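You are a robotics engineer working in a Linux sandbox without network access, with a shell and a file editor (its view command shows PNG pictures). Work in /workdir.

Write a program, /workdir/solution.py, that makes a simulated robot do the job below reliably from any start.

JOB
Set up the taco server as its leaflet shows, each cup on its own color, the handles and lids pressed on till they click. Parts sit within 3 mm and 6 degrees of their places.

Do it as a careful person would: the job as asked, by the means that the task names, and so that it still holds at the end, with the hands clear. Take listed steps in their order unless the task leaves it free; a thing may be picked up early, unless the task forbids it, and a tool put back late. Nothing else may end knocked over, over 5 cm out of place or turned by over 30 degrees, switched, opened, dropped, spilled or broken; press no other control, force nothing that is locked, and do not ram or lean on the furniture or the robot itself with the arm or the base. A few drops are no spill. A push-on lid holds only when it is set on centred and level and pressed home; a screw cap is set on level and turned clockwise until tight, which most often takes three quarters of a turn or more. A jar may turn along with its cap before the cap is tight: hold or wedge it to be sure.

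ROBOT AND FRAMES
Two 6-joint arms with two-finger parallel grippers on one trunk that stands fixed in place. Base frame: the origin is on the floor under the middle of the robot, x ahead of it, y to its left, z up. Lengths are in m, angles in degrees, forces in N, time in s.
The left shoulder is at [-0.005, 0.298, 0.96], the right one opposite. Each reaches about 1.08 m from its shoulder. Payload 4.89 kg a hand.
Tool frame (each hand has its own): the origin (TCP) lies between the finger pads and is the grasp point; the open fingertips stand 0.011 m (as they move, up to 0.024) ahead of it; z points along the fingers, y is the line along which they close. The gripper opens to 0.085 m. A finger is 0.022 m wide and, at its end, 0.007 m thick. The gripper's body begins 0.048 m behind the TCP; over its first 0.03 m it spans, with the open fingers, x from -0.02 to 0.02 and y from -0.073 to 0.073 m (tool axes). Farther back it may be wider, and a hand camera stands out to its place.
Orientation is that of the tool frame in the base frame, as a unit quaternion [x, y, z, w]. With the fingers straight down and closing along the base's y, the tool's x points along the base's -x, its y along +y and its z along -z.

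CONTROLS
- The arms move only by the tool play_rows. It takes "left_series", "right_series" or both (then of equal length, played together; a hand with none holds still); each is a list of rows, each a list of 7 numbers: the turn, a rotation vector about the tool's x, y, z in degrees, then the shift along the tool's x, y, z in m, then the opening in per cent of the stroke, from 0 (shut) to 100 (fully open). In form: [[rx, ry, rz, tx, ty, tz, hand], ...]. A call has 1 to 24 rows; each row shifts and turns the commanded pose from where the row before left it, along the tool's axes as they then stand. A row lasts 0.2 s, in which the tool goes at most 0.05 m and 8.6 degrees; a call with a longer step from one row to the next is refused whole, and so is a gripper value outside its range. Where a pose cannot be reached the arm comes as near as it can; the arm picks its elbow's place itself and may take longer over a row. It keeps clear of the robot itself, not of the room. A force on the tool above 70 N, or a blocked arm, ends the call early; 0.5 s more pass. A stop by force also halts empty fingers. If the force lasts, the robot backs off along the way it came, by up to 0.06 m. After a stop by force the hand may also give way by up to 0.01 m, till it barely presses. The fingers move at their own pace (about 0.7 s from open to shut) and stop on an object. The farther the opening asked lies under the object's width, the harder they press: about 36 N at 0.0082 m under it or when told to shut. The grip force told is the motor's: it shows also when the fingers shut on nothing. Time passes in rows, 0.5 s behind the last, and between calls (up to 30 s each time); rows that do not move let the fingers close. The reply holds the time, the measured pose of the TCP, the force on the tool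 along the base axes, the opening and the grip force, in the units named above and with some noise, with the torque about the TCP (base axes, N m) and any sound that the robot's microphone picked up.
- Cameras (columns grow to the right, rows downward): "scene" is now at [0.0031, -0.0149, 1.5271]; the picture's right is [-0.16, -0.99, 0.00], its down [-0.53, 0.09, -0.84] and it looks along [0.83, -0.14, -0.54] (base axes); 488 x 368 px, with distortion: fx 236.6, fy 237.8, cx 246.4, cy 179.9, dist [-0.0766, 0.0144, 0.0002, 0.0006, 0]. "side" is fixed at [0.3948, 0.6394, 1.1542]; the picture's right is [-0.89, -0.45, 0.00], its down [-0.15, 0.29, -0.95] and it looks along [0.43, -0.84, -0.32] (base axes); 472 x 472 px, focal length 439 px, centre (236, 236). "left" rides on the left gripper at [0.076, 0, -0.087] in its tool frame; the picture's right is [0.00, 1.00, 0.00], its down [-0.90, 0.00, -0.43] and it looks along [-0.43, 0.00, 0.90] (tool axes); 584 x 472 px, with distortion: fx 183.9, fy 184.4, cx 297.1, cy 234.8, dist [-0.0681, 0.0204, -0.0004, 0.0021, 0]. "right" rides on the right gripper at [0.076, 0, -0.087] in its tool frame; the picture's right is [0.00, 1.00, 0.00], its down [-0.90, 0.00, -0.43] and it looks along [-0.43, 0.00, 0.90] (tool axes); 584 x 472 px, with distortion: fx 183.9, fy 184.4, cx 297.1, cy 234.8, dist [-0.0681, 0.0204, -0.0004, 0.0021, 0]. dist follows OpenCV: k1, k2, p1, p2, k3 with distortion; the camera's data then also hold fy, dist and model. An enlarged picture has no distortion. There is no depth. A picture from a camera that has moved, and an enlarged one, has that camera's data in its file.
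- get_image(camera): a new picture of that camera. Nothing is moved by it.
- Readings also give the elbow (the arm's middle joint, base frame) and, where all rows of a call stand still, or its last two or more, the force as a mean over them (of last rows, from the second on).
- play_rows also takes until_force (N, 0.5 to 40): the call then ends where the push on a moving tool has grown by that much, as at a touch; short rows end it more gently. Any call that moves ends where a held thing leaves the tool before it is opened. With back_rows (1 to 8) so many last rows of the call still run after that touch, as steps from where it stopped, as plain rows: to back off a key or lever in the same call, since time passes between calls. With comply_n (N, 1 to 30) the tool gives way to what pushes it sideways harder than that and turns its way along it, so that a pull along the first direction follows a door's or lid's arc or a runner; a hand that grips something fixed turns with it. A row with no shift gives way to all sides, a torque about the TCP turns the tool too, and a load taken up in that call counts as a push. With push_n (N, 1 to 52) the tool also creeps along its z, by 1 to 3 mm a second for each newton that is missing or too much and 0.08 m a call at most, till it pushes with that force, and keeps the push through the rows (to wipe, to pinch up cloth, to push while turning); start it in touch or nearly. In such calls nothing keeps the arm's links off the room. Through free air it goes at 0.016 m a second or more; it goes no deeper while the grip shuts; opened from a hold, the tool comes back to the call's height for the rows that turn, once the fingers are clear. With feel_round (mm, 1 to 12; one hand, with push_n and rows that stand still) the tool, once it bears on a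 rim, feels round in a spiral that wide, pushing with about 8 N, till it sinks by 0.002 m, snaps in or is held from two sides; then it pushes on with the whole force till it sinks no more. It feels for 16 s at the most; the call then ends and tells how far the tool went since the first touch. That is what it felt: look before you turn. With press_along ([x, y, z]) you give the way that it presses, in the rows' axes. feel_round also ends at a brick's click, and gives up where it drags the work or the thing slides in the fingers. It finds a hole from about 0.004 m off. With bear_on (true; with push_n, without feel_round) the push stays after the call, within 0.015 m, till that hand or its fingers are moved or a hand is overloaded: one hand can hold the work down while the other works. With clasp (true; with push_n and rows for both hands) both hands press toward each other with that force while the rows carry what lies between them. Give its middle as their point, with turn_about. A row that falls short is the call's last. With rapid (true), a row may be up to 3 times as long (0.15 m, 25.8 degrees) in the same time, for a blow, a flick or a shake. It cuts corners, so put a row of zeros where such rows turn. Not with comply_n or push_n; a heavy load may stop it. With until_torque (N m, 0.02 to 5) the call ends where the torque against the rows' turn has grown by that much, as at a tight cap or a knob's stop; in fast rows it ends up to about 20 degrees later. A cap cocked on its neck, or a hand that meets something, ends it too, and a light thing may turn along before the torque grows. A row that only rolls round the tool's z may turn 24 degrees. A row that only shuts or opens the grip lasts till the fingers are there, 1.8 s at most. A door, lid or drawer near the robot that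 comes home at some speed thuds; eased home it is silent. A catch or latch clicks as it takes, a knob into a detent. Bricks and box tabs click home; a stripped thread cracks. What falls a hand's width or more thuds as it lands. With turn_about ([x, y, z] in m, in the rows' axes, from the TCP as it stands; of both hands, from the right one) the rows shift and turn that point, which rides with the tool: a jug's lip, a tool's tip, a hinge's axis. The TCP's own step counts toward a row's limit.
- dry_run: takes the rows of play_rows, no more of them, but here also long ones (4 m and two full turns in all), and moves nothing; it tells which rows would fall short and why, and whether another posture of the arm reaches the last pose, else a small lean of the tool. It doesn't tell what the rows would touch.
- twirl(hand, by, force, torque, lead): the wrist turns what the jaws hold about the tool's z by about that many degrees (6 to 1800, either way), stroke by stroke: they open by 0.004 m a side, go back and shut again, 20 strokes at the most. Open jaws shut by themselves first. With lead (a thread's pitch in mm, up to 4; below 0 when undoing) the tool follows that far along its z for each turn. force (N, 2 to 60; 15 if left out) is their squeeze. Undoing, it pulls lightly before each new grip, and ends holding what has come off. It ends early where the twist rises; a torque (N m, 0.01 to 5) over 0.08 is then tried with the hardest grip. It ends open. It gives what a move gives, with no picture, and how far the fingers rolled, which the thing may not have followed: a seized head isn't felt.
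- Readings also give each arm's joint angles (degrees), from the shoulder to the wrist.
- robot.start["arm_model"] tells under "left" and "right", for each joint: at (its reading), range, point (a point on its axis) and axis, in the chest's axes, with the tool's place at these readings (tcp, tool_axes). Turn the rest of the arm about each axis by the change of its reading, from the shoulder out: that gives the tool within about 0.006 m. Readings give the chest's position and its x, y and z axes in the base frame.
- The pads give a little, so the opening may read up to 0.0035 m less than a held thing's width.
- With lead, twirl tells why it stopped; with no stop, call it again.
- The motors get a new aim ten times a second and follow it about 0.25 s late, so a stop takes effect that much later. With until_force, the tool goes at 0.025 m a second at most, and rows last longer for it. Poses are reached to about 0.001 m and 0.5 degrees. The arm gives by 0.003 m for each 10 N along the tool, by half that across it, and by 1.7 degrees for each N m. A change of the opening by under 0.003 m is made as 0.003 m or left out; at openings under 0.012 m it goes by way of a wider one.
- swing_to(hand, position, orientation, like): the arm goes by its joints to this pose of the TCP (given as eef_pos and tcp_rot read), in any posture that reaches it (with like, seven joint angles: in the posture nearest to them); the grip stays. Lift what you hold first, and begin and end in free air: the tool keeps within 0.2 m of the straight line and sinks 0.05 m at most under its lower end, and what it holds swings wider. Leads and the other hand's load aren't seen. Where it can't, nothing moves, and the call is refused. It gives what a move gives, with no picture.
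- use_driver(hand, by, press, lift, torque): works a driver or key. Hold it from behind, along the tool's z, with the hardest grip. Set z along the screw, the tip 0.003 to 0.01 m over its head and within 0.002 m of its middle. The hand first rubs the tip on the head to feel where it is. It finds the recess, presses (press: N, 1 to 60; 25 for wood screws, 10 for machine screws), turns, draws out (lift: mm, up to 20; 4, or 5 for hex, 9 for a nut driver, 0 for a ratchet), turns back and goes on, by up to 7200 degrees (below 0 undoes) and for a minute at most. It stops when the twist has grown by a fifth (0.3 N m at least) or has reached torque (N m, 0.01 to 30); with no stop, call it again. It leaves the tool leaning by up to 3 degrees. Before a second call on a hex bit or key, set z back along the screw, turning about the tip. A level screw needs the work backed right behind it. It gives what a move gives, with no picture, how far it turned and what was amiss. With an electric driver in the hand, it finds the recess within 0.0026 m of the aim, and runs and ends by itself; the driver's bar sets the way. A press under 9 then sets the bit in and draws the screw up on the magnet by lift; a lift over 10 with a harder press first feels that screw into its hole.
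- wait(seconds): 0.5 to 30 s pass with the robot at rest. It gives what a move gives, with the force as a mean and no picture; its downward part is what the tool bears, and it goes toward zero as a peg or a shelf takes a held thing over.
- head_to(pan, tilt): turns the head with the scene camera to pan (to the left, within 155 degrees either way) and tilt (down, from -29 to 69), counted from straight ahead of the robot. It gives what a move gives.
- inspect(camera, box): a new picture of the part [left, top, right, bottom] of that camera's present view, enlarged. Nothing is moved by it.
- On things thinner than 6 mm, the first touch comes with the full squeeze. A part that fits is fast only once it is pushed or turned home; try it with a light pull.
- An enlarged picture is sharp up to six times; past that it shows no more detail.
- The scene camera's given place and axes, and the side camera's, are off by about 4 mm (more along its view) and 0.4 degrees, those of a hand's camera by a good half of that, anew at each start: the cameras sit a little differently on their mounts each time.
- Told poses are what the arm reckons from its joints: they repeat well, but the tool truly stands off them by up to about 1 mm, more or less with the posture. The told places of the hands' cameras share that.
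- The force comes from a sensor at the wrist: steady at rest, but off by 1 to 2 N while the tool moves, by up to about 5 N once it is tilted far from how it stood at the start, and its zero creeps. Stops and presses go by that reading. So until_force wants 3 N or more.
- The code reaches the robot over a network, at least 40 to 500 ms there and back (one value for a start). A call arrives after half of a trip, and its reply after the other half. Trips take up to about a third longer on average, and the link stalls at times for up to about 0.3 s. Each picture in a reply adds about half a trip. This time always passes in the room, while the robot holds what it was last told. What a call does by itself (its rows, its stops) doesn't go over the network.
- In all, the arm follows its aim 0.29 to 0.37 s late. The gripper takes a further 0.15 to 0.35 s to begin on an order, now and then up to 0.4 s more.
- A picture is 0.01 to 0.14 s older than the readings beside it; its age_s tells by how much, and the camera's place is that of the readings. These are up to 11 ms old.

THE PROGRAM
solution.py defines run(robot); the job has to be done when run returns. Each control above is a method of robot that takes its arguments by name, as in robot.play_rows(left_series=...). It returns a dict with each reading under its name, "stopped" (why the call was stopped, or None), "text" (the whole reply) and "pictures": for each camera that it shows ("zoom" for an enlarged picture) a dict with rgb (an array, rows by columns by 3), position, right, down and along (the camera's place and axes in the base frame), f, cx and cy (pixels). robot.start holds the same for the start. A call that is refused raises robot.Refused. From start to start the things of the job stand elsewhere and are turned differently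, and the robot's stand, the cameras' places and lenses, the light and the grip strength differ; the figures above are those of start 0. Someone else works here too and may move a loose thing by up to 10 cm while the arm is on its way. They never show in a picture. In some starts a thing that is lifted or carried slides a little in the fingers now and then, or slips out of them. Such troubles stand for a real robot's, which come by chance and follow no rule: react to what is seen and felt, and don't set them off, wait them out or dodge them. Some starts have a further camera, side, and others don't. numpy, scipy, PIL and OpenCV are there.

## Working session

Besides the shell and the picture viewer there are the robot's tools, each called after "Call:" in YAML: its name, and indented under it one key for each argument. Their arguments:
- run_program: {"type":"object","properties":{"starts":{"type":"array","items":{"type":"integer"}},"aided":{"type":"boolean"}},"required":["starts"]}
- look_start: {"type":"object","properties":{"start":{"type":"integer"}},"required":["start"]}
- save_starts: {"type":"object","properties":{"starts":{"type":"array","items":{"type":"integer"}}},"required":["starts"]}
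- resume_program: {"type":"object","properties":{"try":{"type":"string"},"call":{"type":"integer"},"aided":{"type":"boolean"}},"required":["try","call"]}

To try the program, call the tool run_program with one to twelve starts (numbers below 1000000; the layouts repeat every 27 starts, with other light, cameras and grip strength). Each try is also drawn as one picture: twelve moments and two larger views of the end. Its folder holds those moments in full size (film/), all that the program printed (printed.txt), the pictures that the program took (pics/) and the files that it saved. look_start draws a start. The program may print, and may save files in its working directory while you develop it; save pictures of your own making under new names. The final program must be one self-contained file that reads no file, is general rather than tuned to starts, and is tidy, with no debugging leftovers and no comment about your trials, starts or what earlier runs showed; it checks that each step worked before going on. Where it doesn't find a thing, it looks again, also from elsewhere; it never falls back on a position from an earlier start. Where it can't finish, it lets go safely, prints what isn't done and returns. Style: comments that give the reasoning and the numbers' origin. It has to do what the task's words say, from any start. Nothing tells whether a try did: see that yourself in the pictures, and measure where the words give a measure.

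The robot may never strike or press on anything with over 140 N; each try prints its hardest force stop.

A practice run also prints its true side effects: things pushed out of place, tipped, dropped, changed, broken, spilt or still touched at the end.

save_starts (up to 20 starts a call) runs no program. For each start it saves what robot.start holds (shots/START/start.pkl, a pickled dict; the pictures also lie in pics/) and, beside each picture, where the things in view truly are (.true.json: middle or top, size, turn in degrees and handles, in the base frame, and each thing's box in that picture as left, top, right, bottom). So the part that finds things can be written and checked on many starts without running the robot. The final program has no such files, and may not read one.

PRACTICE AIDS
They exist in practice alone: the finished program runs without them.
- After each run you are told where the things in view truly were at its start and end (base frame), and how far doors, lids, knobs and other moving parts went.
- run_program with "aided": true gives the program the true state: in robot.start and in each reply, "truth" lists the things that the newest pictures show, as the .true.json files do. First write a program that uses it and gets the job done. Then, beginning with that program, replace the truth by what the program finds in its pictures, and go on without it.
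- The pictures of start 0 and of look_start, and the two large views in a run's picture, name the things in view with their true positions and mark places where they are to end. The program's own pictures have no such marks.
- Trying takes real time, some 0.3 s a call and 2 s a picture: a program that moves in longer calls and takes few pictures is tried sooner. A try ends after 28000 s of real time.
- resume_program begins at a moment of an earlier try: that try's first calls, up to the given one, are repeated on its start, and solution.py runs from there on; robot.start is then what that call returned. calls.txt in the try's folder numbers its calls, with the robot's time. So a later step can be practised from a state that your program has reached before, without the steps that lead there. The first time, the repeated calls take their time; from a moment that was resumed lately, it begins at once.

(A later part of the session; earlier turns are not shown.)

```bash
cd /workdir && ls && wc -l src/*.py && cat src/a_head.py src/b_shapes.py
```

```text
E4.pkl
build.py
cam.py
data.py
dev_close.py
dev_collect.py
dev_job.py
dev_log.py
dev_res.py
dev_survey.py
dry.py
dry.sh
e1.py
ed.py
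exlib.py
lay.py
lg.sh
lib.py
log.txt
mock.py
mont.py
o.txt
o1.txt
o2.txt
pics
rec.py
res.sh
runs
shots
show.py
solution.py
src
start0
t1.py
t10.py
t11.py
t12.py
t13.py
t13.sh
t14.py
t15.py
t16.py
t17.py
t18.py
t19.py
t2.py
t20.py
t21.py
t22.py
t23.py
t24.py
t25.py
t25.sh
t26.py
t27.py
t28.py
t29.py
t3.py
t4.py
t5.py
t6.py
t7.py
t8.py
t9.py
tr.py
viz.py
zoom.py
  133 src/a_head.py
  305 src/b_shapes.py
  266 src/c_vision.py
  148 src/d_search.py
  238 src/e_arm.py
  217 src/f_room.py
  139 src/g_survey.py
  169 src/h_grips.py
   40 src/i_seats.py
  178 src/j_hand.py
   63 src/k_job.py
 1896 total
"""Set up the taco server as its leaflet shows.

The leaflet's order is kept: four dividers into the slots, the tie rod through
them, two handles, three cups, three lids, three spoons, three shells.

Every part is known by a wire model of its edges. Parts are found by matching
these models to enlarged pictures and measured by fitting them to the edges:
once before the grasp, once in the hand over their place, and once after the
release. Grasps and routes are chosen against a model of the arms and of all
that was seen on the table. Lengths are in metres and angles in degrees, but the
parts' drawings are in millimetres. A pose is a 4 x 4 matrix.
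"""
import itertools
from collections import namedtuple
from functools import cached_property

import cv2
import numpy as np
from scipy import ndimage
from scipy.optimize import least_squares
from scipy.spatial.transform import Rotation

MM = 0.001


class Setback(Exception):
    """A step did not work out; the caller may look again and retry."""


# --------------------------------------------------------------------------
# Poses
# --------------------------------------------------------------------------

X, Y, Z = np.eye(3)
# The tool with its fingers down and its camera on the robot's side.
DOWN = np.diag([-1.0, 1.0, -1.0, 1.0])
inv = np.linalg.inv


def norm(v):
    return np.linalg.norm(v, axis=-1)


def unit(v):
    v = np.asarray(v, float)
    return v / np.maximum(norm(v), 1e-12)[..., None]


def dot(a, b):
    return np.einsum('...i,...i->...', a, b)


def shift(v):
    """The pose (or poses) of a shift by v."""
    v = np.asarray(v, float)
    pose = np.tile(np.eye(4), v.shape[:-1] + (1, 1))
    pose[..., :3, 3] = v
    return pose


def turn(axis, degrees=1.0):
    """The pose (or poses) of a turn by the rotation vector axis * degrees."""
    vector = np.asarray(degrees, float)[..., None] * axis
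    pose = shift(np.zeros_like(vector))
    matrix = Rotation.from_rotvec(vector.reshape(-1, 3), degrees=True).as_matrix()
    pose[..., :3, :3] = matrix.reshape(vector.shape + (3,))
    return pose


def motion(six):
    """A shift and a rotation vector as one pose."""
    return shift(six[..., :3]) @ turn(six[..., 3:])


def six_of(pose):
    """The inverse of motion."""
    return np.r_[pose[:3, 3], Rotation.from_matrix(pose[:3, :3]).as_rotvec(degrees=True)]


def frame(origin, x, y, z):
    pose = shift(origin)
    pose[:3, :3] = np.column_stack([x, y, z])
    return pose


def place_of(pose):
    return pose[..., :3, 3]


def moved_to(pose, place):
    """The same orientation at another place."""
    return shift(place - place_of(pose)) @ pose


def carry(pose, points):
    """Points given in the pose's frame, in the frame that the pose is given in."""
    points = np.asarray(points, float)
    origin = place_of(pose) if points.ndim == 1 else pose[..., None, :3, 3]
    return swing(pose, points) + origin


def swing(pose, vectors):
    return vectors @ np.swapaxes(pose[..., :3, :3], -1, -2)


def heading(v):
    return np.degrees(np.arctan2(v[..., 1], v[..., 0]))


def angle_between(a, b):
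    return np.degrees(np.arccos(np.clip(dot(unit(a), unit(b)), -1, 1)))


def turn_onto(a, b):
    """The least turn that takes direction a to direction b."""
    return turn(unit(np.cross(a, b)), angle_between(a, b))


def lattice(*axes):
    """Every combination of the values given for each axis, one a row."""
    return np.stack(np.meshgrid(*axes, indexing='ij'), -1).reshape(-1, len(axes)).astype(float)


def corners_of(boxes):
    return np.vstack([lattice(*box.T) for box in boxes])


def span(reach, step):
    """Steps from -reach to reach, with zero among them."""
    count = int(reach / step + 1e-6)
    return np.arange(-count, count + 1) * step


# --------------------------------------------------------------------------
# The kit, in millimetres, as measured on the parts
# --------------------------------------------------------------------------

# The base's frame lies in the middle of its top: x runs toward the cups' end,
# y toward the green well.
BASE_HALF = (162, 100)
BASE_THICK = 20
SLOTS_X = (-112, -68, -24, 20)
WELL_X, WELL_DEPTH = 76, 10
WELLS_Y = {'white': -64, 'red': 0, 'green': 64}
SPOON_X, SPOON_DEPTH = 120, 15
HANDLE_X, HANDLE_LEG, HANDLE_BAR, HANDLE_PIN = 148, 32, 34, 12
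ROD_Y, ROD_Z = 69, 26
ROD_SHAFT, ROD_KNOB = 146, 16
CUP_HEIGHT = 38
LID_SKIRT, LID_TOP, LID_KNOB_TOP = 6, 8, 21
SHELL_HEIGHT = 55
# The board that the rod, the handles and the spoons come on, from the middle of its top.
BOARD_THICK = 18
BOARD_ROD, BOARD_HANDLES, BOARD_SPOONS, BOARD_ROW = (75, -22, 8), (-105, -5), (70, 105, 140), 18


class Shape:
    """The wire model of a part.

    Each edge sample has a centre, a tangent and a radius: it stands for one side
    of a tube's outline, or, with radius 0, for a sharp edge. A sharp edge shows
    if one of its two faces does, or, if it is 'faint', only against the
    background. 'darker' tells on which side of it the picture is darker, if any.
    """

    def __init__(self, name, round_about=None):
        self.name = name
        self.round_about = round_about  # the index of its axis, if it is round
        self.samples = []
        self.patches = {}  # colour: points that have it; a search starts from the very first
        self.solids = []   # (low corner, high corner) of boxes that fill the part
        self.rests = []    # the poses in which it comes to rest over the table top
        self.alike = [np.eye(4)]  # turns that leave the part as it is
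        self.twins = [np.eye(4)]  # turns that only a close look tells apart
        self.elbow_room = 6 * MM  # a second sighting within this is the same part
        self.squeeze = 10 * MM    # how far under its width the jaws are sent: the full force
        if round_about is not None:
            self.alike = turn(np.eye(3)[round_about], np.arange(0, 360, 15))

    def edge(self, path, radius=0.0, faces=(0, 0), faint=False, darker=0):
        path = np.asarray(path, float)
        middle = (path[1:] + path[:-1]) / 2
        faces = [np.broadcast_to(face, middle.shape) for face in faces]
        traits = np.broadcast_to([radius * MM, faint, darker], middle.shape)
        self.samples.append(np.hstack([middle * MM, unit(np.diff(path, axis=0)), *faces, traits]))

    def tube(self, path, radius, dark=False):
        for side in (1, -1):
            self.edge(path, side * radius, darker=-side * dark)

    def ring(self, centre, radius, count, axis=Z, hole=False, taper=0.0, **traits):
        """The rim of a round face that looks along axis, or of a hole in such a face."""
        path = circle(centre, radius, count, axis)
        outward = unit(path[1:] + path[:-1] - 2 * np.asarray(centre))
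        self.edge(path, faces=(axis, axis if hole else outward + taper * axis), **traits)

    def polygon(self, corners, counts, **traits):
        for start, end, count in zip(corners, corners[1:] + corners[:1], counts):
            self.edge(line(start, end, count), **traits)

    def block(self, low, high, counts):
        """The twelve edges of a box, with so many samples along each axis."""
        for along in range(3):
            a, b = (along + 1) % 3, (along + 2) % 3
            for side_a, side_b in itertools.product((-1, 1), repeat=2):
                ends = np.array([low, high], float)
                ends[:, a] = (high if side_a > 0 else low)[a]
                ends[:, b] = (high if side_b > 0 else low)[b]
                self.edge(line(*ends, counts[along]),
                          faces=(side_a * np.eye(3)[a], side_b * np.eye(3)[b]))

    def patch(self, colour, points):
        self.patches[colour] = np.vstack([*self.patches.get(colour, ()), np.multiply(points, MM)])

    def solid(self, low, high):
        self.solids.append(np.array([low, high], float) * MM)

    def rest(self, height, axis=Z, degrees=0):
        self.rests.append(shift(Z * height * MM) @ turn(axis, degrees))

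    @cached_property
    def wire(self):
        return np.vstack(self.samples)

    @cached_property
    def bounds(self):
        corners = np.vstack(self.solids)
        return np.array([corners.min(0), corners.max(0)])

    @cached_property
    def middle(self):
        return self.bounds.mean(0)

    @cached_property
    def radius(self):
        return norm(self.wire[:, :3] - self.middle).max()


def line(start, end, count):
    return np.linspace(start, end, count + 1)


def circle(centre, radius, count, axis=Z):
    first = np.roll(np.abs(axis), 1) * radius
    return centre + swing(turn(axis, np.linspace(0, 360, count + 1)), first)


def base_shape():
    shape = Shape('base')
    low, high = (-BASE_HALF[0], -BASE_HALF[1], -BASE_THICK), (*BASE_HALF, 0)
    shape.block(low, high, (24, 16, 1))
    shape.solid(low, high)
    shape.rest(BASE_THICK)
    for x in SLOTS_X:
        corners = [(x + 3.2, -55, 0), (x + 3.2, 55, 0), (x - 3.2, 55, 0), (x - 3.2, -55, 0)]
        shape.polygon(corners, (9, 1, 9, 1), darker=1)
    for colour in ('red', 'green', 'white'):
        y = WELLS_Y[colour]
        shape.ring((WELL_X, y, 0), 24.5, 16, hole=True)
        shape.ring((SPOON_X, y, 0), 4.3, 8, hole=True, darker=1)
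        shape.patch(colour, circle((WELL_X, y, -WELL_DEPTH / 2), 13, 6)[1:])
    for x, y in lattice((-HANDLE_X, HANDLE_X), (-HANDLE_LEG, HANDLE_LEG)):
        shape.ring((x, y, 0), 4.1, 8, hole=True, darker=1)
    return shape


def divider_shape():
    """The origin lies where the plate stands on the base; the hole is at +y."""
    shape = Shape('divider')
    shape.block((-3, -78, 0), (3, 78, 42), (4, 20, 8))
    shape.solid((-3, -78, 0), (3, 78, 42))
    shape.solid((-3, -55, -10), (3, 55, 0))
    for side in (1, -1):
        shape.ring((3 * side, ROD_Y, ROD_Z), 3.8, 10, side * X, hole=True)
        shape.polygon([(2.7 * side, y, z) for y, z in ((55, 0), (55, -9.6), (-55, -9.6), (-55, 0))],
                      (2, 10, 2), faces=(side * X, side * X))
    shape.patch('wood', [(0, y, 40) for y in (0, 72, -72, 25, -25, 50, -50)])
    shape.twins.append(turn(Z, 180))
    shape.rest(14)  # in its stand
    return shape


def rod_shape():
    """The origin lies where the shaft leaves the knob; the tip points along -x."""
    shape = Shape('tie rod', round_about=0)
    shape.tube(line((3 - ROD_SHAFT, 0, 0), (-6, 0, 0), 22), 3)
    shape.tube(line((1, 0, 0), (ROD_KNOB - 1, 0, 0), 6), 8, dark=True)
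    shape.ring((ROD_KNOB, 0, 0), 7.7, 20, X, faint=True)
    shape.ring((0, 0, 0), 7.9, 20, -X, faint=True)
    shape.ring((-ROD_SHAFT, 0, 0), 1, 6, -X, faint=True, taper=0.7)
    shape.solid((-ROD_SHAFT, -3, -3), (0, 3, 3))
    shape.solid((0, -8, -8), (ROD_KNOB, 8, 8))
    shape.patch('black', [(9, 0, 0), (9, 4, 0), (9, -4, 0), (13, 0, 0), (5, 0, 0)])
    shape.patch('steel', line((-20, 0, 0), (-140, 0, 0), 6))
    shape.rest(BOARD_THICK + BOARD_ROD[2])
    shape.rest(8, -Y, 2)
    return shape


def handle_shape():
    """The origin lies between the collars' undersides; the bar runs along y."""
    shape = Shape('handle')
    shape.alike.append(turn(Z, 180))
    shape.tube(line((0, -20, HANDLE_BAR), (0, 20, HANDLE_BAR), 8), 4.9)
    shape.solid((-5, -32, 29), (5, 32, 39))
    shape.patch('black', (0, 0, HANDLE_BAR))
    bend = np.radians(np.linspace(0, 90, 5))
    for side in (1, -1):
        y = side * HANDLE_LEG
        shape.tube(line((0, y, 6), (0, y, 22), 4), 4.9)
        shape.tube(np.c_[0 * bend, side * (20 + 12 * np.cos(bend)), 22 + 12 * np.sin(bend)], 4.9)
        shape.tube(line((0, y, -10), (0, y, -2), 2), 3.8)
        shape.ring((0, y, 0), 7.5, 12, -Z, faint=True)
        shape.solid((-5, y - 5, 3), (5, y + 5, 32))
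        shape.solid((-7, y - 7, 0), (7, y + 7, 3))
        shape.solid((-4, y - 4, -HANDLE_PIN), (4, y + 4, 0))
        shape.patch('black', [(0, y, 4), (0, y, 18), (0, side * 28, 30), (0, side * 15, HANDLE_BAR)])
    shape.patch('not black', [(0, 0, 12), (0, 0, 50), (0, 48, 20), (0, -48, 20)])
    shape.rest(BOARD_THICK)
    shape.rest(HANDLE_PIN)
    shape.rest(7.5, Y, 94.4)
    return shape


def cup_shape(colour):
    shape = Shape(colour + ' cup', round_about=2)
    shape.ring((0, 0, CUP_HEIGHT), 27, 36)
    shape.ring((0, 0, CUP_HEIGHT), 24, 18, hole=True)
    shape.ring((0, 0, 1), 23.6, 28, -Z, taper=0.2)
    shape.tube(line((0, 0, 28), (0, 0, 37), 2), 27)
    shape.solid((-24, -24, 0), (24, 24, CUP_HEIGHT))
    shape.patch(colour, [(0, 0, 35), *circle((0, 0, 36), 19, 8)[1:]])
    shape.squeeze = 4.5 * MM
    shape.rest(0)
    return shape


def lid_shape():
    """The lid is clear: both sides of its skirt show."""
    shape = Shape('lid', round_about=2)
    shape.ring((0, 0, 7.5), 30, 32, faint=True)
    for radius in (30, 28.5):
        shape.ring((0, 0, 0), radius, 20, -Z, faint=True)
    shape.ring((0, 0, LID_KNOB_TOP), 8, 20, faint=True, darker=1, taper=0.3)
    shape.ring((0, 0, LID_TOP), 8.1, 20, -Z, faint=True, darker=-1)
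    shape.tube(line((0, 0, 10), (0, 0, 19), 3), 8.6, dark=True)
    shape.solid((-26, -26, 0), (26, 26, LID_TOP))
    shape.solid((-8, -8, LID_TOP), (8, 8, LID_KNOB_TOP))
    shape.patch('black', [(0, 0, 16), *circle((0, 0, 16), 5, 4)[1:]])
    shape.patch('not black', circle((0, 0, LID_TOP), 24, 5)[1:])
    shape.rest(0)
    return shape


def spoon_shape():
    """The origin lies at the stem's end; the bowl is hollow toward -y."""
    shape = Shape('spoon')
    shape.tube(line((0, 0, 2), (0, 0, 14), 2), 4)
    shape.tube(line((0, 0, 16), (0, 0, 60), 12), 4)
    shape.ring((0, 0, 0.5), 3.7, 6, -Z, faint=True)
    around = np.radians(np.linspace(-60, 240, 25))
    shape.edge(np.c_[11 * np.cos(around), 0 * around - 2, 78 + 15.4 * np.sin(around)])
    shape.solid((-4, -4, 0), (4, 4, 64))
    shape.solid((-11, -2.2, 64), (11, 2.2, 93))
    shape.patch('wood', [(0, 0, 78), (7, 0, 78), (-7, 0, 78), (0, 0, 88), (0, 0, 55), (0, 0, 30)])
    shape.twins.append(turn(Z, 180))
    shape.rest(BOARD_THICK - SPOON_DEPTH)
    shape.rest(4, X, -90)
    return shape


def shell_rim(angles, inset=0):
    """A disc, folded round a radius of 9.3 till its walls lean out by 10.5 degrees."""
    across, along = 60 * np.sin(np.radians(angles)), 61.3 * np.cos(np.radians(angles))
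    bend = np.minimum(np.abs(across) / 9.3, np.radians(79.5))
    wall, radius = np.abs(across) - 9.3 * bend, 9.3 - inset
    return np.c_[np.sign(across) * (radius * np.sin(bend) + wall * np.cos(bend)), along,
                 10 - radius * np.cos(bend) + wall * np.sin(bend)]


def shell_shape():
    """The origin lies under the middle of the fold, which runs along y."""
    shape = Shape('shell')
    shape.alike.append(turn(Z, 180))
    shape.edge(shell_rim(np.linspace(0, 360, 73)))
    for side in (1, -1):
        shape.edge(shell_rim(side * np.linspace(40, 140, 15), inset=2.2))
    shape.solid((-12, -60, 0), (12, 60, 25))
    shape.solid((-16, -45, 25), (16, 45, 44))
    shape.solid((-17, -25, 44), (17, 25, SHELL_HEIGHT))
    shape.patch('corn', [(0, 0, 25), (0, 50, 10), (0, -50, 10), (11, 0, 42), (-11, 0, 42),
                         (0, 28, 20), (0, -28, 20)])
    shape.squeeze = 0.95 * MM  # that holds it with a few newtons; twice as much may crack it
    shape.rest(8)  # in its rack
    shape.rest(0)
    return shape


def board_shape():
    shape = Shape('board')
    shape.block((-160, -35, -BOARD_THICK), (160, 35, 0), (24, 10, 1))
    shape.solid((-160, -35, -BOARD_THICK), (160, 35, 0))
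    for x in (-45, 45):
        shape.solid((x - 6, -28, 0), (x + 6, -16, 5))  # the rod's rests
    for x, leg in lattice(BOARD_HANDLES, (-HANDLE_LEG, HANDLE_LEG)):
        shape.ring((x + leg, BOARD_ROW, 0), 4.3, 10, hole=True, darker=1)
    for x in BOARD_SPOONS:
        shape.ring((x, BOARD_ROW, 0), 4.3, 10, hole=True, darker=1)
    shape.patch('wood', [(x, -5, 0) for x in (0, -150, 150, -100, 100, -50, 50)])
    shape.twins.append(turn(Z, 180))
    shape.rest(BOARD_THICK)
    return shape


def leaflet_shape():
    """An A3 sheet that leans back. It is only there to be kept clear of."""
    shape = Shape('leaflet')
    shape.polygon([(0, -210, 0), (0, 210, 0), (0, 210, 297), (0, -210, 297)], (28, 20, 28, 20),
                  faces=(-X, -X))
    shape.solid((-5, -210, 0), (10, 210, 297))
    shape.patch('not table', lattice([0], (0, -195, 195), (15, 70, 150)))
    shape.patch('table', lattice([-15], (-230, 230), (0, 50)))
    shape.rest(0, Y, 30)
    shape.elbow_room = 0.1 * X
    return shape


BASE, DIVIDER, ROD, HANDLE = base_shape(), divider_shape(), rod_shape(), handle_shape()
LID, SPOON, SHELL = lid_shape(), spoon_shape(), shell_shape()
BOARD, LEAFLET = board_shape(), leaflet_shape()
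CUPS = {colour: cup_shape(colour) for colour in WELLS_Y}
ON_THE_BOARD = {
    ROD: shift(np.array([BOARD_ROD]) * MM),
    HANDLE: shift(lattice(BOARD_HANDLES, [BOARD_ROW], [0]) * MM) @ turn(Z, 90),
    SPOON: shift(lattice(BOARD_SPOONS, [BOARD_ROW], [-SPOON_DEPTH]) * MM),
}
```

```bash
cd /workdir && cat src/e_arm.py src/f_room.py
```

```text
# --------------------------------------------------------------------------
# The robot
# --------------------------------------------------------------------------

STROKE = 85.3 * MM
PAD_HALF_WIDTH = 11 * MM
ROW_SHIFT, ROW_TURN, ROWS_A_CALL = 0.04, 8.0, 24  # a little under what play_rows allows


def tip_ahead(opening):
    """How far the fingertips stand ahead of the TCP: they swing on links 57 mm long."""
    return np.sqrt(0.057 ** 2 - (opening / 2 - 0.006) ** 2) - 0.0325


def hand_boxes(opening):
    """Boxes round the gripper in the tool's frame, as measured in pictures of it."""
    tip, half = tip_ahead(opening) / MM, opening / 2 / MM
    boxes = [((-19, -48 - 0.7 * half, tip - 75), (19, 48 + 0.7 * half, tip - 60)),  # links
             ((-20, -64 - 0.3 * half, -100), (20, 64 + 0.3 * half, tip - 75)),
             ((-38, -38, -220), (38, 38, -90)),    # body
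             ((-56, -17, -126), (-30, 17, -80)),   # the box on its back
             ((84, -17, -125), (100, 17, -82)),    # camera
             ((38, -17, -125), (84, 17, -91))]
    for side in (1, -1):
        for wide, inner, outer, back, front in ((11, 0, 6.5, 38, 0),      # pad
                                                (7.5, 6.5, 13.5, 45, 7),  # its carrier
                                                (14, 0, 32, 60, 42)):     # knuckle
            low, high = sorted((side * (half + inner), side * (half + outer)))
            boxes.append(((-wide, low, tip - back), (wide, high, tip - front)))
    return np.array(boxes) * MM


def between(start, end, step=ROW_SHIFT, long_way=False):
    """Poses from start (left out) to end, at most one row apart.

    The turn about the vertical is made on its own, so that what is held stays upright.
    """
    change = end[:3, :3] @ start[:3, :3].T
    yaw = np.degrees(np.arctan2(change[1, 0] - change[0, 1], change[0, 0] + change[1, 1]))
    rest = six_of(turn(Z, -yaw) @ end @ inv(start))[3:]
    yaw -= long_way * np.copysign(360, yaw)
    way = place_of(end) - place_of(start)
    count = int(max(norm(way) / step, np.hypot(yaw, norm(rest)) / ROW_TURN)) + 1
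    share = np.arange(1, count + 1) / count
    return moved_to(turn(Z, yaw * share) @ turn(rest, share) @ start,
                    place_of(start) + share[:, None] * way)


class Camera:
    """A camera's lens and place, so as to ask for the enlarged picture of some points."""

    SHARPEST = 6  # an enlarged picture gains no detail past this

    def __init__(self, rig, name, arm=None):
        self.rig, self.name, self.arm = rig, name, arm
        self.lens = rig.robot.start['pictures'][name]
        self.size = np.array(self.lens['rgb'].shape[1::-1])
        self.mount = inv(self.carrier) @ camera_pose(self.lens)
        self.error = np.eye(4)  # from its told pose to its true one
        self.trued = False

    @property
    def carrier(self):
        return self.arm.pose if self.arm else np.eye(4)

    def view(self, points):
        lens = self.lens
        local = carry(inv(self.carrier @ self.mount @ self.error), points)
        flat = np.clip(local[:, :2] / np.maximum(local[:, 2:], 0.01), -2, 2)
        k1, k2 = lens.get('dist', (0, 0))[:2]
        square = dot(flat, flat)[:, None]
        pixels = (lens['cx'], lens['cy']) + lens['f'] * flat * (1 + square * (k1 + k2 * square))
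        low, high = np.clip([pixels.min(0), pixels.max(0)], 0, self.size)
        half = max(((high - low) / self.size).max(), 1 / self.SHARPEST) * self.size / 2
        middle = np.clip((low + high) / 2, half, self.size - half)
        box = [int(round(v)) for v in (*(middle - half), *(middle + half))]
        picture = self.rig.robot.inspect(camera=self.name, box=box)['pictures']['zoom']
        return View(picture, camera_pose(picture) @ self.error, self.rig.screens())


class Arm:
    """One arm with its gripper and its camera."""

    LEAST_ELBOW = 9    # nearer to full stretch the arm follows its rows badly
    WRIST_RANGE = 173  # its stop is at 175

    def __init__(self, rig, side):
        self.rig, self.side = rig, side
        model = rig.robot.start['arm_model'][side]
        joints = np.array(model['point']) + rig.readings['chest position']
        across, tool = unit(model['axis'][1]), unit(model['axis'][6])
        self.root = joints[0]
        self.upper = norm(np.cross(joints[3] - joints[1], across))
        self.fore = norm(np.cross(joints[4] - joints[3], across))
        # The upper arm, the forearm and the hand each swing in a plane of their own.
        self.planes = (joints[[1, 3, 5]] - self.root) @ across
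        to_tcp = np.array(model['tcp']) - model['point'][5]
        self.wrist_link, self.hand_length = norm(np.cross(to_tcp, tool)), abs(to_tcp @ tool)
        self.aim, self.opening = self.pose, self.width  # as last asked for
        self.camera = Camera(rig, side, self)
        # The part in the hand, its pose in the tool's frame, and its width between the pads.
        self.held = self.hold = self.held_width = None

    def reading(self, name):
        return self.rig.readings[f'{self.side}_{name}']

    @property
    def pose(self):
        pose = shift(self.reading('eef_pos'))
        pose[:3, :3] = Rotation.from_quat(self.reading('tcp_rot')).as_matrix()
        return pose

    @property
    def width(self):
        return self.reading('width')

    @property
    def is_holding(self):
        """Do the jaws stand at the held part's width? The pads give by up to 3.5 mm."""
        return abs(self.width - self.held_width) < 3.5 * MM

    def posture(self, poses):
        """The arm, elbow up, for tool poses: its links, its wrist's roll, and its strain.

        A link is a capsule: two ends and a radius. The strain grows toward the
        joints' limits and is infinite where the arm does not get there.
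        """
        tcp, along = place_of(poses), poses[..., :3, 2]
        hand = tcp - self.hand_length * along
        away = hand - self.root
        distance = np.maximum(norm(away[..., :2]), 0.15)
        bearing = np.radians(heading(away)) - np.arcsin(self.planes[2] / distance)
        out = np.stack([np.cos(bearing), np.sin(bearing), 0 * bearing], -1)
        across = np.cross(Z, out)
        link = unit(np.cross(along, across))
        middle = hand - self.wrist_link * link
        wrist = middle + (self.planes[1] - self.planes[2]) * across
        far, high = dot(wrist - self.root, out), (wrist - self.root)[..., 2]
        stretch = np.hypot(far, high)
        bend = (stretch ** 2 - self.upper ** 2 - self.fore ** 2) / (2 * self.upper * self.fore)
        rise = np.arctan2(high, far) + np.arccos(np.clip(
            (stretch ** 2 + self.upper ** 2 - self.fore ** 2) / (2 * stretch * self.upper), -1, 1))
        upper = self.upper * (np.cos(rise)[..., None] * out + np.sin(rise)[..., None] * Z)
        shoulder = self.root + self.planes[0] * across
        elbow = self.root + self.planes[1] * across + upper
        back = -poses[..., :3, 0]
        roll = np.degrees(np.arctan2(dot(np.cross(link, back), along), dot(link, back)))
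        to_spare = np.minimum(np.degrees(np.arccos(np.clip(bend, -1, 1))) - self.LEAST_ELBOW,
                              self.WRIST_RANGE - np.abs(roll))
        reached = (to_spare > 0) & (far > 0.1) & (np.abs(dot(along, across)) < 0.9)
        links = [(shoulder, shoulder + upper, 0.07), (shoulder + upper, elbow, 0.07),
                 (elbow, wrist, 0.05), (wrist + 0.02 * unit(wrist - middle), middle, 0.045),
                 (middle - 0.02 * link, hand, 0.045), (hand - 0.02 * along, tcp - 0.17 * along, 0.04)]
        return links, roll, np.where(reached, np.maximum(25 - to_spare, 0) ** 2 / 15, np.inf)

    def spheres(self, poses):
        """Centres and radii of spheres that cover the arm from its elbow on."""
        links = self.posture(poses)[0][1:]
        centres = [a + share * (b - a) for a, b, _ in links for share in (0, 0.25, 0.5, 0.75, 1)]
        return np.stack(centres, -2), np.repeat([link[2] for link in links], 5)

    def screens(self):
        """The arm as boxes that hide things from the cameras."""
        screens = [(self.pose, hand_boxes(self.width))]
        for a, b, radius in self.posture(self.pose)[0]:
            box = np.array([[-radius] * 3, [radius, radius, norm(b - a) + radius]])
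            screens.append((shift(a) @ turn_onto(Z + 1e-6 * X, b - a), [box]))
        return screens

    def play(self, steps, **options):
        """Play steps of six numbers (shift, turn). Gives the reason of a stop, if any."""
        hand = float(np.clip(100 * self.opening / STROKE, 0, 100))
        rows = [[*map(float, step[3:]), *map(float, step[:3]), hand] for step in steps]
        for first in range(0, len(rows), ROWS_A_CALL):
            series = {f'{self.side}_series': rows[first:first + ROWS_A_CALL]}
            stopped = self.rig.note(self.rig.robot.play_rows(**series, **options))
            if stopped:
                return stopped
        return None

    def follow(self, poses, settle=1, **options):
        """Go through the poses, a row for each."""
        path = [self.aim, *poses]
        steps = [six_of(inv(a) @ b) for a, b in zip(path, path[1:])]
        stopped = self.play(steps + [np.zeros(6)] * settle, **options)
        # Rows go on from the commanded pose, which the tool misses by half a millimetre at
        # random. Only a stop, giving way or falling short puts that pose where the tool is.
        miss = six_of(inv(path[-1]) @ self.pose)
        gave_way = stopped or 'push_n' in options or norm(miss[:3]) > 3 * MM
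        self.aim = path[-1] @ motion(miss * (1 if gave_way else 0.25))
        return stopped

    def move(self, pose, step=0.02, **options):
        return self.follow(between(self.aim, pose, step), **options)

    def nudge(self, way, step=0.02, **options):
        return self.move(shift(way) @ self.aim, step, **options)

    def push(self, way, force, seconds=1.0, **options):
        """Creep along a direction till the tool pushes with that force."""
        along = [float(v) for v in swing(inv(self.pose), way)]
        return self.follow([], int(seconds / 0.2), push_n=force, press_along=along, **options)

    def jaws(self, opening):
        self.opening = opening
        return self.play([np.zeros(6)])


class Rig:
    """The robot with its newest readings."""

    def __init__(self, robot):
        self.robot = robot
        self.readings = dict(robot.start)
        self.sounds = []
        self.arms = [Arm(self, 'right'), Arm(self, 'left')]
        self.head = Camera(self, 'scene')

    def note(self, reply):
        self.readings.update(reply)
        if reply.get('heard'):
            self.sounds.append(str(reply['heard']))
        return reply.get('stopped')

    def screens(self):
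        return [screen for arm in self.arms for screen in arm.screens()]

    def other(self, arm):
        return self.arms[arm is self.arms[0]]

    def face(self, point):
        """Turn the head to a point."""
        way = point - place_of(self.head.mount)
        tilt = np.clip(90 - angle_between(way, -Z), 0, 68)
        self.note(self.robot.head_to(pan=float(heading(way)), tilt=float(tilt)))
        self.head.mount = camera_pose(self.robot.get_image(camera='scene')['pictures']['scene'])


# --------------------------------------------------------------------------
# The table, what stands on it, and ways through it
# --------------------------------------------------------------------------

CELL = 4 * MM


def skin(shape):
    """Points on a part's surface, each with a radius, for keeping clear of it."""
    radii = np.abs(shape.wire[:, 12])
    points = [np.c_[shape.wire[:, :3], radii][radii < 6 * MM]]
    step = max(6 * MM, shape.radius / 25)
    for low, high in shape.solids:
        grid = lattice(*[np.linspace(a, b, int((b - a) / step) + 2) for a, b in zip(low, high)])
        grid = grid[(grid[:, 2] == high[2]) | (grid[:, 0] == low[0])]  # its top and its front
        if shape.round_about == 2:
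            grid = grid[norm(grid[:, :2]) <= high[0]]
        points.append(np.c_[grid, np.zeros(len(grid))])
    return np.vstack(points)


def gap_to(cloud, pose, boxes, enough):
    """The least distance from boxes at a pose to the cloud, or enough if it is more."""
    local = carry(inv(pose), cloud[:, :3])
    reach = enough + cloud[:, 3:]
    near = ((local > boxes[:, 0].min(0) - reach) & (local < boxes[:, 1].max(0) + reach)).all(1)
    if not near.any():
        return enough
    beyond = np.maximum(boxes[:, 0] - local[near, None], local[near, None] - boxes[:, 1])
    distance = norm(np.maximum(beyond, 0)) + np.minimum(beyond.max(-1), 0)
    return min(enough, (distance.min(1) - cloud[near, 3]).min())


class Part:
    """One part of the kit and where it was last seen."""

    def __init__(self, shape, pose):
        self.shape, self.pose = shape, pose
        self.skin = skin(shape)
        self.seated = False

    @property
    def middle(self):
        return carry(self.pose, self.shape.middle)

    def cloud(self, pose=None):
        return np.c_[carry(self.pose if pose is None else pose, self.skin[:, :3]), self.skin[:, 3]]

    def surround(self, margin):
        """The corners of a box round the part, for aiming a camera."""
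        return carry(self.pose, corners_of([self.shape.bounds + [[-margin], [margin]]]))


class Room:
    """The table top as a grid of cells, the parts on it, and the walls along its far edges."""

    GRID_X, GRID_Y = np.arange(0.3, 1.5, CELL), np.arange(-1.2, 0.9, CELL)
    HOLDER_HEIGHT = 30 * MM  # the dividers' stand and the shells' rack are no higher

    def __init__(self, rig):
        self.rig = rig
        self.height = 0.74  # a usual table, until the base on it is measured
        self.base, self.parts = None, []
        self.walls = []  # (a point on it, its normal into the room)
        self.clutter = np.zeros((0, 4))
        self.top = self.bare = self.low = np.zeros((len(self.GRID_X), len(self.GRID_Y)), bool)

    @property
    def cells(self):
        return lattice(self.GRID_X, self.GRID_Y, [self.height]).reshape(*self.top.shape, 3)

    def find_edges(self, view):
        """Outline the table. Its back and its right end are taken for walls."""
        shown, index = view.spot(carry(inv(view.pose), self.cells))
        table = ndimage.binary_opening(shown & view.colours['table'][index], iterations=4)
        labels, _ = ndimage.label(table)
        sizes = np.bincount(labels[table])
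        table &= sizes[labels] > 0.1 * sizes.max()
        corners = cv2.boxPoints(cv2.minAreaRect(self.cells[table][:, :2].astype(np.float32)))
        corners = np.c_[corners, np.zeros(4)]
        sides = [((a + b) / 2, unit(corners.mean(0) - (a + b) / 2))
                 for a, b in zip(corners, np.roll(corners, 1, 0))]
        self.top = np.all([(self.cells - point) @ normal > 0 for point, normal in sides], 0)
        self.walls = [max(sides, key=lambda side: side[1] @ way) for way in (Y, -X)]

    def find_clutter(self, views):
        """Map all that is no known part. Space is empty where a view shows the table through it."""
        def sightings(points):
            empty, filled = np.zeros((2, *points.shape[:-1]), bool)
            for view in views:
                shown, index = view.spot(carry(inv(view.pose), points))
                table = ndimage.binary_opening(view.colours['table'])[index]
                empty, filled = empty | (shown & table), filled | shown
            return empty, filled & ~empty

        self.bare, covered = sightings(self.cells)
        self.bare &= self.top
        covered &= ndimage.binary_erosion(self.top, iterations=3)
        covered = ndimage.binary_opening(covered & (self.distance_from(self.parts) > 6 * MM))
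        columns = self.cells[:, :, None] + np.arange(0, 0.16, 2 * CELL)[:, None] * Z
        solid = np.zeros(columns.shape[:-1], bool)
        solid[covered] = np.cumprod(~sightings(columns[covered])[0], 1)
        # No view shows the table through the space over a wide holder.
        holders = [part for part in self.parts if part.shape in (BASE, DIVIDER, SHELL)]
        self.low = self.low | (self.distance_from(holders) < 0.1)
        solid &= ~self.low[..., None] | (columns[..., 2] < self.height + self.HOLDER_HEIGHT)
        points = columns[solid & ~ndimage.binary_erosion(solid, border_value=1)]
        self.clutter = np.c_[points, np.full(len(points), CELL)]

    def distance_from(self, parts):
        """Each cell's distance from the nearest of the parts, seen from above."""
        points = np.vstack([part.cloud() for part in parts])
        edges = [np.r_[grid, grid[-1] + CELL] - CELL / 2 for grid in (self.GRID_X, self.GRID_Y)]
        return ndimage.distance_transform_edt(np.histogram2d(*points.T[:2], edges)[0] == 0) * CELL

    def put_base(self, pose):
        """Note where the base is; what sits on it goes along."""
        change = pose @ inv(self.base.pose)
        for part in self.parts:
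            if part is self.base or part.seated:
                part.pose = change @ part.pose

    def obstacles(self, but=None):
        return np.vstack([self.clutter, *[part.cloud() for part in self.parts if part is not but]])

    def screens(self, but=None):
        """The boxes that may hide a part. What sits in the base also hides its hole's rim."""
        rim = np.array([[-1], [1]]) * 2 * MM * (but is self.base)
        return [(part.pose, part.shape.solids + rim) for part in self.parts if part is not but]

    def allows(self, arm, poses, mind_other=False):
        """Which tool poses does the arm reach without coming near a wall (or the other arm)?"""
        allowed = np.isfinite(arm.posture(poses)[2])
        centres, radii = arm.spheres(poses)
        hand = carry(poses, corners_of(hand_boxes(STROKE)[:6]))
        allowed = allowed & (centres[..., 2] - radii > self.height + 0.06).all(-1)
        for point, normal in self.walls:
            allowed = allowed & ((centres - point) @ normal > radii + 0.02).all(-1)
            allowed = allowed & ((hand - point) @ normal > 0.004).all(-1)
        if mind_other:
            other = self.rig.other(arm)
            theirs = np.vstack([other.spheres(other.pose)[0], place_of(other.pose)])
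            ours = np.concatenate([centres, hand], -2)
            allowed = allowed & (norm(ours[..., None, :] - theirs) > 0.13).all((-1, -2))
        return allowed

    def clearance(self, pose, opening, cloud, enough, load=None):
        """The gap round the hand (and its load: a shape and its pose in the hand), up to enough."""
        bodies = [(pose, hand_boxes(opening))]
        if load:
            bodies.append((pose @ load[1], np.array(load[0].solids)))
        corners = np.vstack([carry(at, corners_of(boxes)) for at, boxes in bodies])
        local = carry(inv(self.base.pose), corners)
        over_base = local[(np.abs(local[:, :2]) < BASE.bounds[1, :2]).all(1), 2]
        over_table = corners[:, 2] - self.height + 1.5 * MM  # the fingertips may graze it
        return min(*[gap_to(cloud, *body, enough) for body in bodies], *over_base, *over_table)

    def raised(self, arm, pose, height):
        """The pose lifted to that height, and drawn toward the shoulder if it has to be."""
        pose = shift(Z * max(0.0, height - pose[2, 3])) @ pose
        inward = unit((arm.root - place_of(pose)) * (1, 1, 0))
        poses = shift(np.arange(0, 0.1, 0.005)[:, None] * inward) @ pose
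        return poses[np.argmax(self.allows(arm, poses))]

    def route(self, arm, goal):
        """The lowest way to the goal that passes everything by 2 cm: up, across and down."""
        start, room, cloud = arm.aim, 0.02, self.obstacles(but=arm.held)
        load = arm.held and (arm.held.shape, arm.hold)
        opening = max(arm.width, arm.opening)
        needed = [min(self.clearance(end, opening, cloud, room, load) - 2 * MM, 0.01)
                  for end in (start, goal)]
        # Halfway out from the shoulder the hand can take any orientation.
        roomy = arm.root + (0.6, -0.4 * arm.root[1], 0)
        for height in max(start[2, 3], goal[2, 3]) + np.arange(0, 0.25, 0.02):
            up, over = self.raised(arm, start, height), self.raised(arm, goal, height)
            middle = np.r_[roomy[:2], height]
            for stops, long_way in itertools.product(
                    ([up, over], [moved_to(up, middle), moved_to(over, middle)]), (False, True)):
                legs = [(start, up, needed[0]), (up, stops[0], room), (*stops, room),
                        (stops[1], over, room), (over, goal, needed[1])]
                legs = [(between(a, b, long_way=long_way and i == 2), gap)
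                        for i, (a, b, gap) in enumerate(legs) if not np.allclose(a, b, atol=1e-5)]
                path = np.concatenate([start[None]] + [poses for poses, _ in legs])
                # The first rows may still be leaving a tight spot.
                if (self.allows(arm, path[2:], mind_other=True).all()
                        and np.abs(np.diff(arm.posture(path)[1])).max(initial=0) < 90
                        and all(self.clearance(pose, opening, cloud, gap, load) >= gap
                                for poses, gap in legs[::-1] for pose in poses)):
                    # A standing row ends each leg, or the arm would cut the corner.
                    return [pose for poses, _ in legs for pose in (*poses, poses[-1])]
        raise Setback(f'the {arm.side} arm finds no clear way')

    def travel(self, arm, goal):
        stopped = arm.follow(self.route(arm, goal))
        if stopped or norm(place_of(goal) - place_of(arm.pose)) > 0.01:
            raise Setback(f'the {arm.side} arm did not get there: {stopped}')

    def lookout(self, arm, point, distance, toward=-Z, spins=(0, 45, -45, 90, -90)):
        """A tool pose from which the hand's camera sees a point, as nearly along toward as can be."""
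        out = unit((point - arm.root) * (1, 1, 0))
        spin, lean, sway, off_axis = lattice(spins, range(0, 50, 10), (0, 15, -15, 30, -30),
                                             (-15, -5, 5, 15)).T
        poses = (turn(np.cross(out, Z), lean) @ turn(out, sway) @ turn_onto(-Z, toward)
                 @ turn(Z, spin) @ DOWN)
        # The fingers come into the picture 30 degrees off the tool's axis.
        sight = np.einsum('nij,nj->ni', poses[:, :3, :3], swing(turn(-Y, off_axis), Z))
        poses = moved_to(poses, point - distance * sight - swing(poses, place_of(arm.camera.mount)))
        cost = (angle_between(sight, toward) + 0.1 * np.abs(spin - spins[0])
                + 0.2 * (lean + np.abs(sway)) + 0.5 * np.abs(off_axis - 5))
        cost[~self.allows(arm, poses)] = np.inf
        cloud = self.obstacles()
        for i in np.argsort(cost):
            if np.isfinite(cost[i]) and self.clearance(poses[i], STROKE, cloud, 0.02) >= 0.02:
                return poses[i]
        raise Setback(f'the {arm.side} camera finds no place to look from')
```

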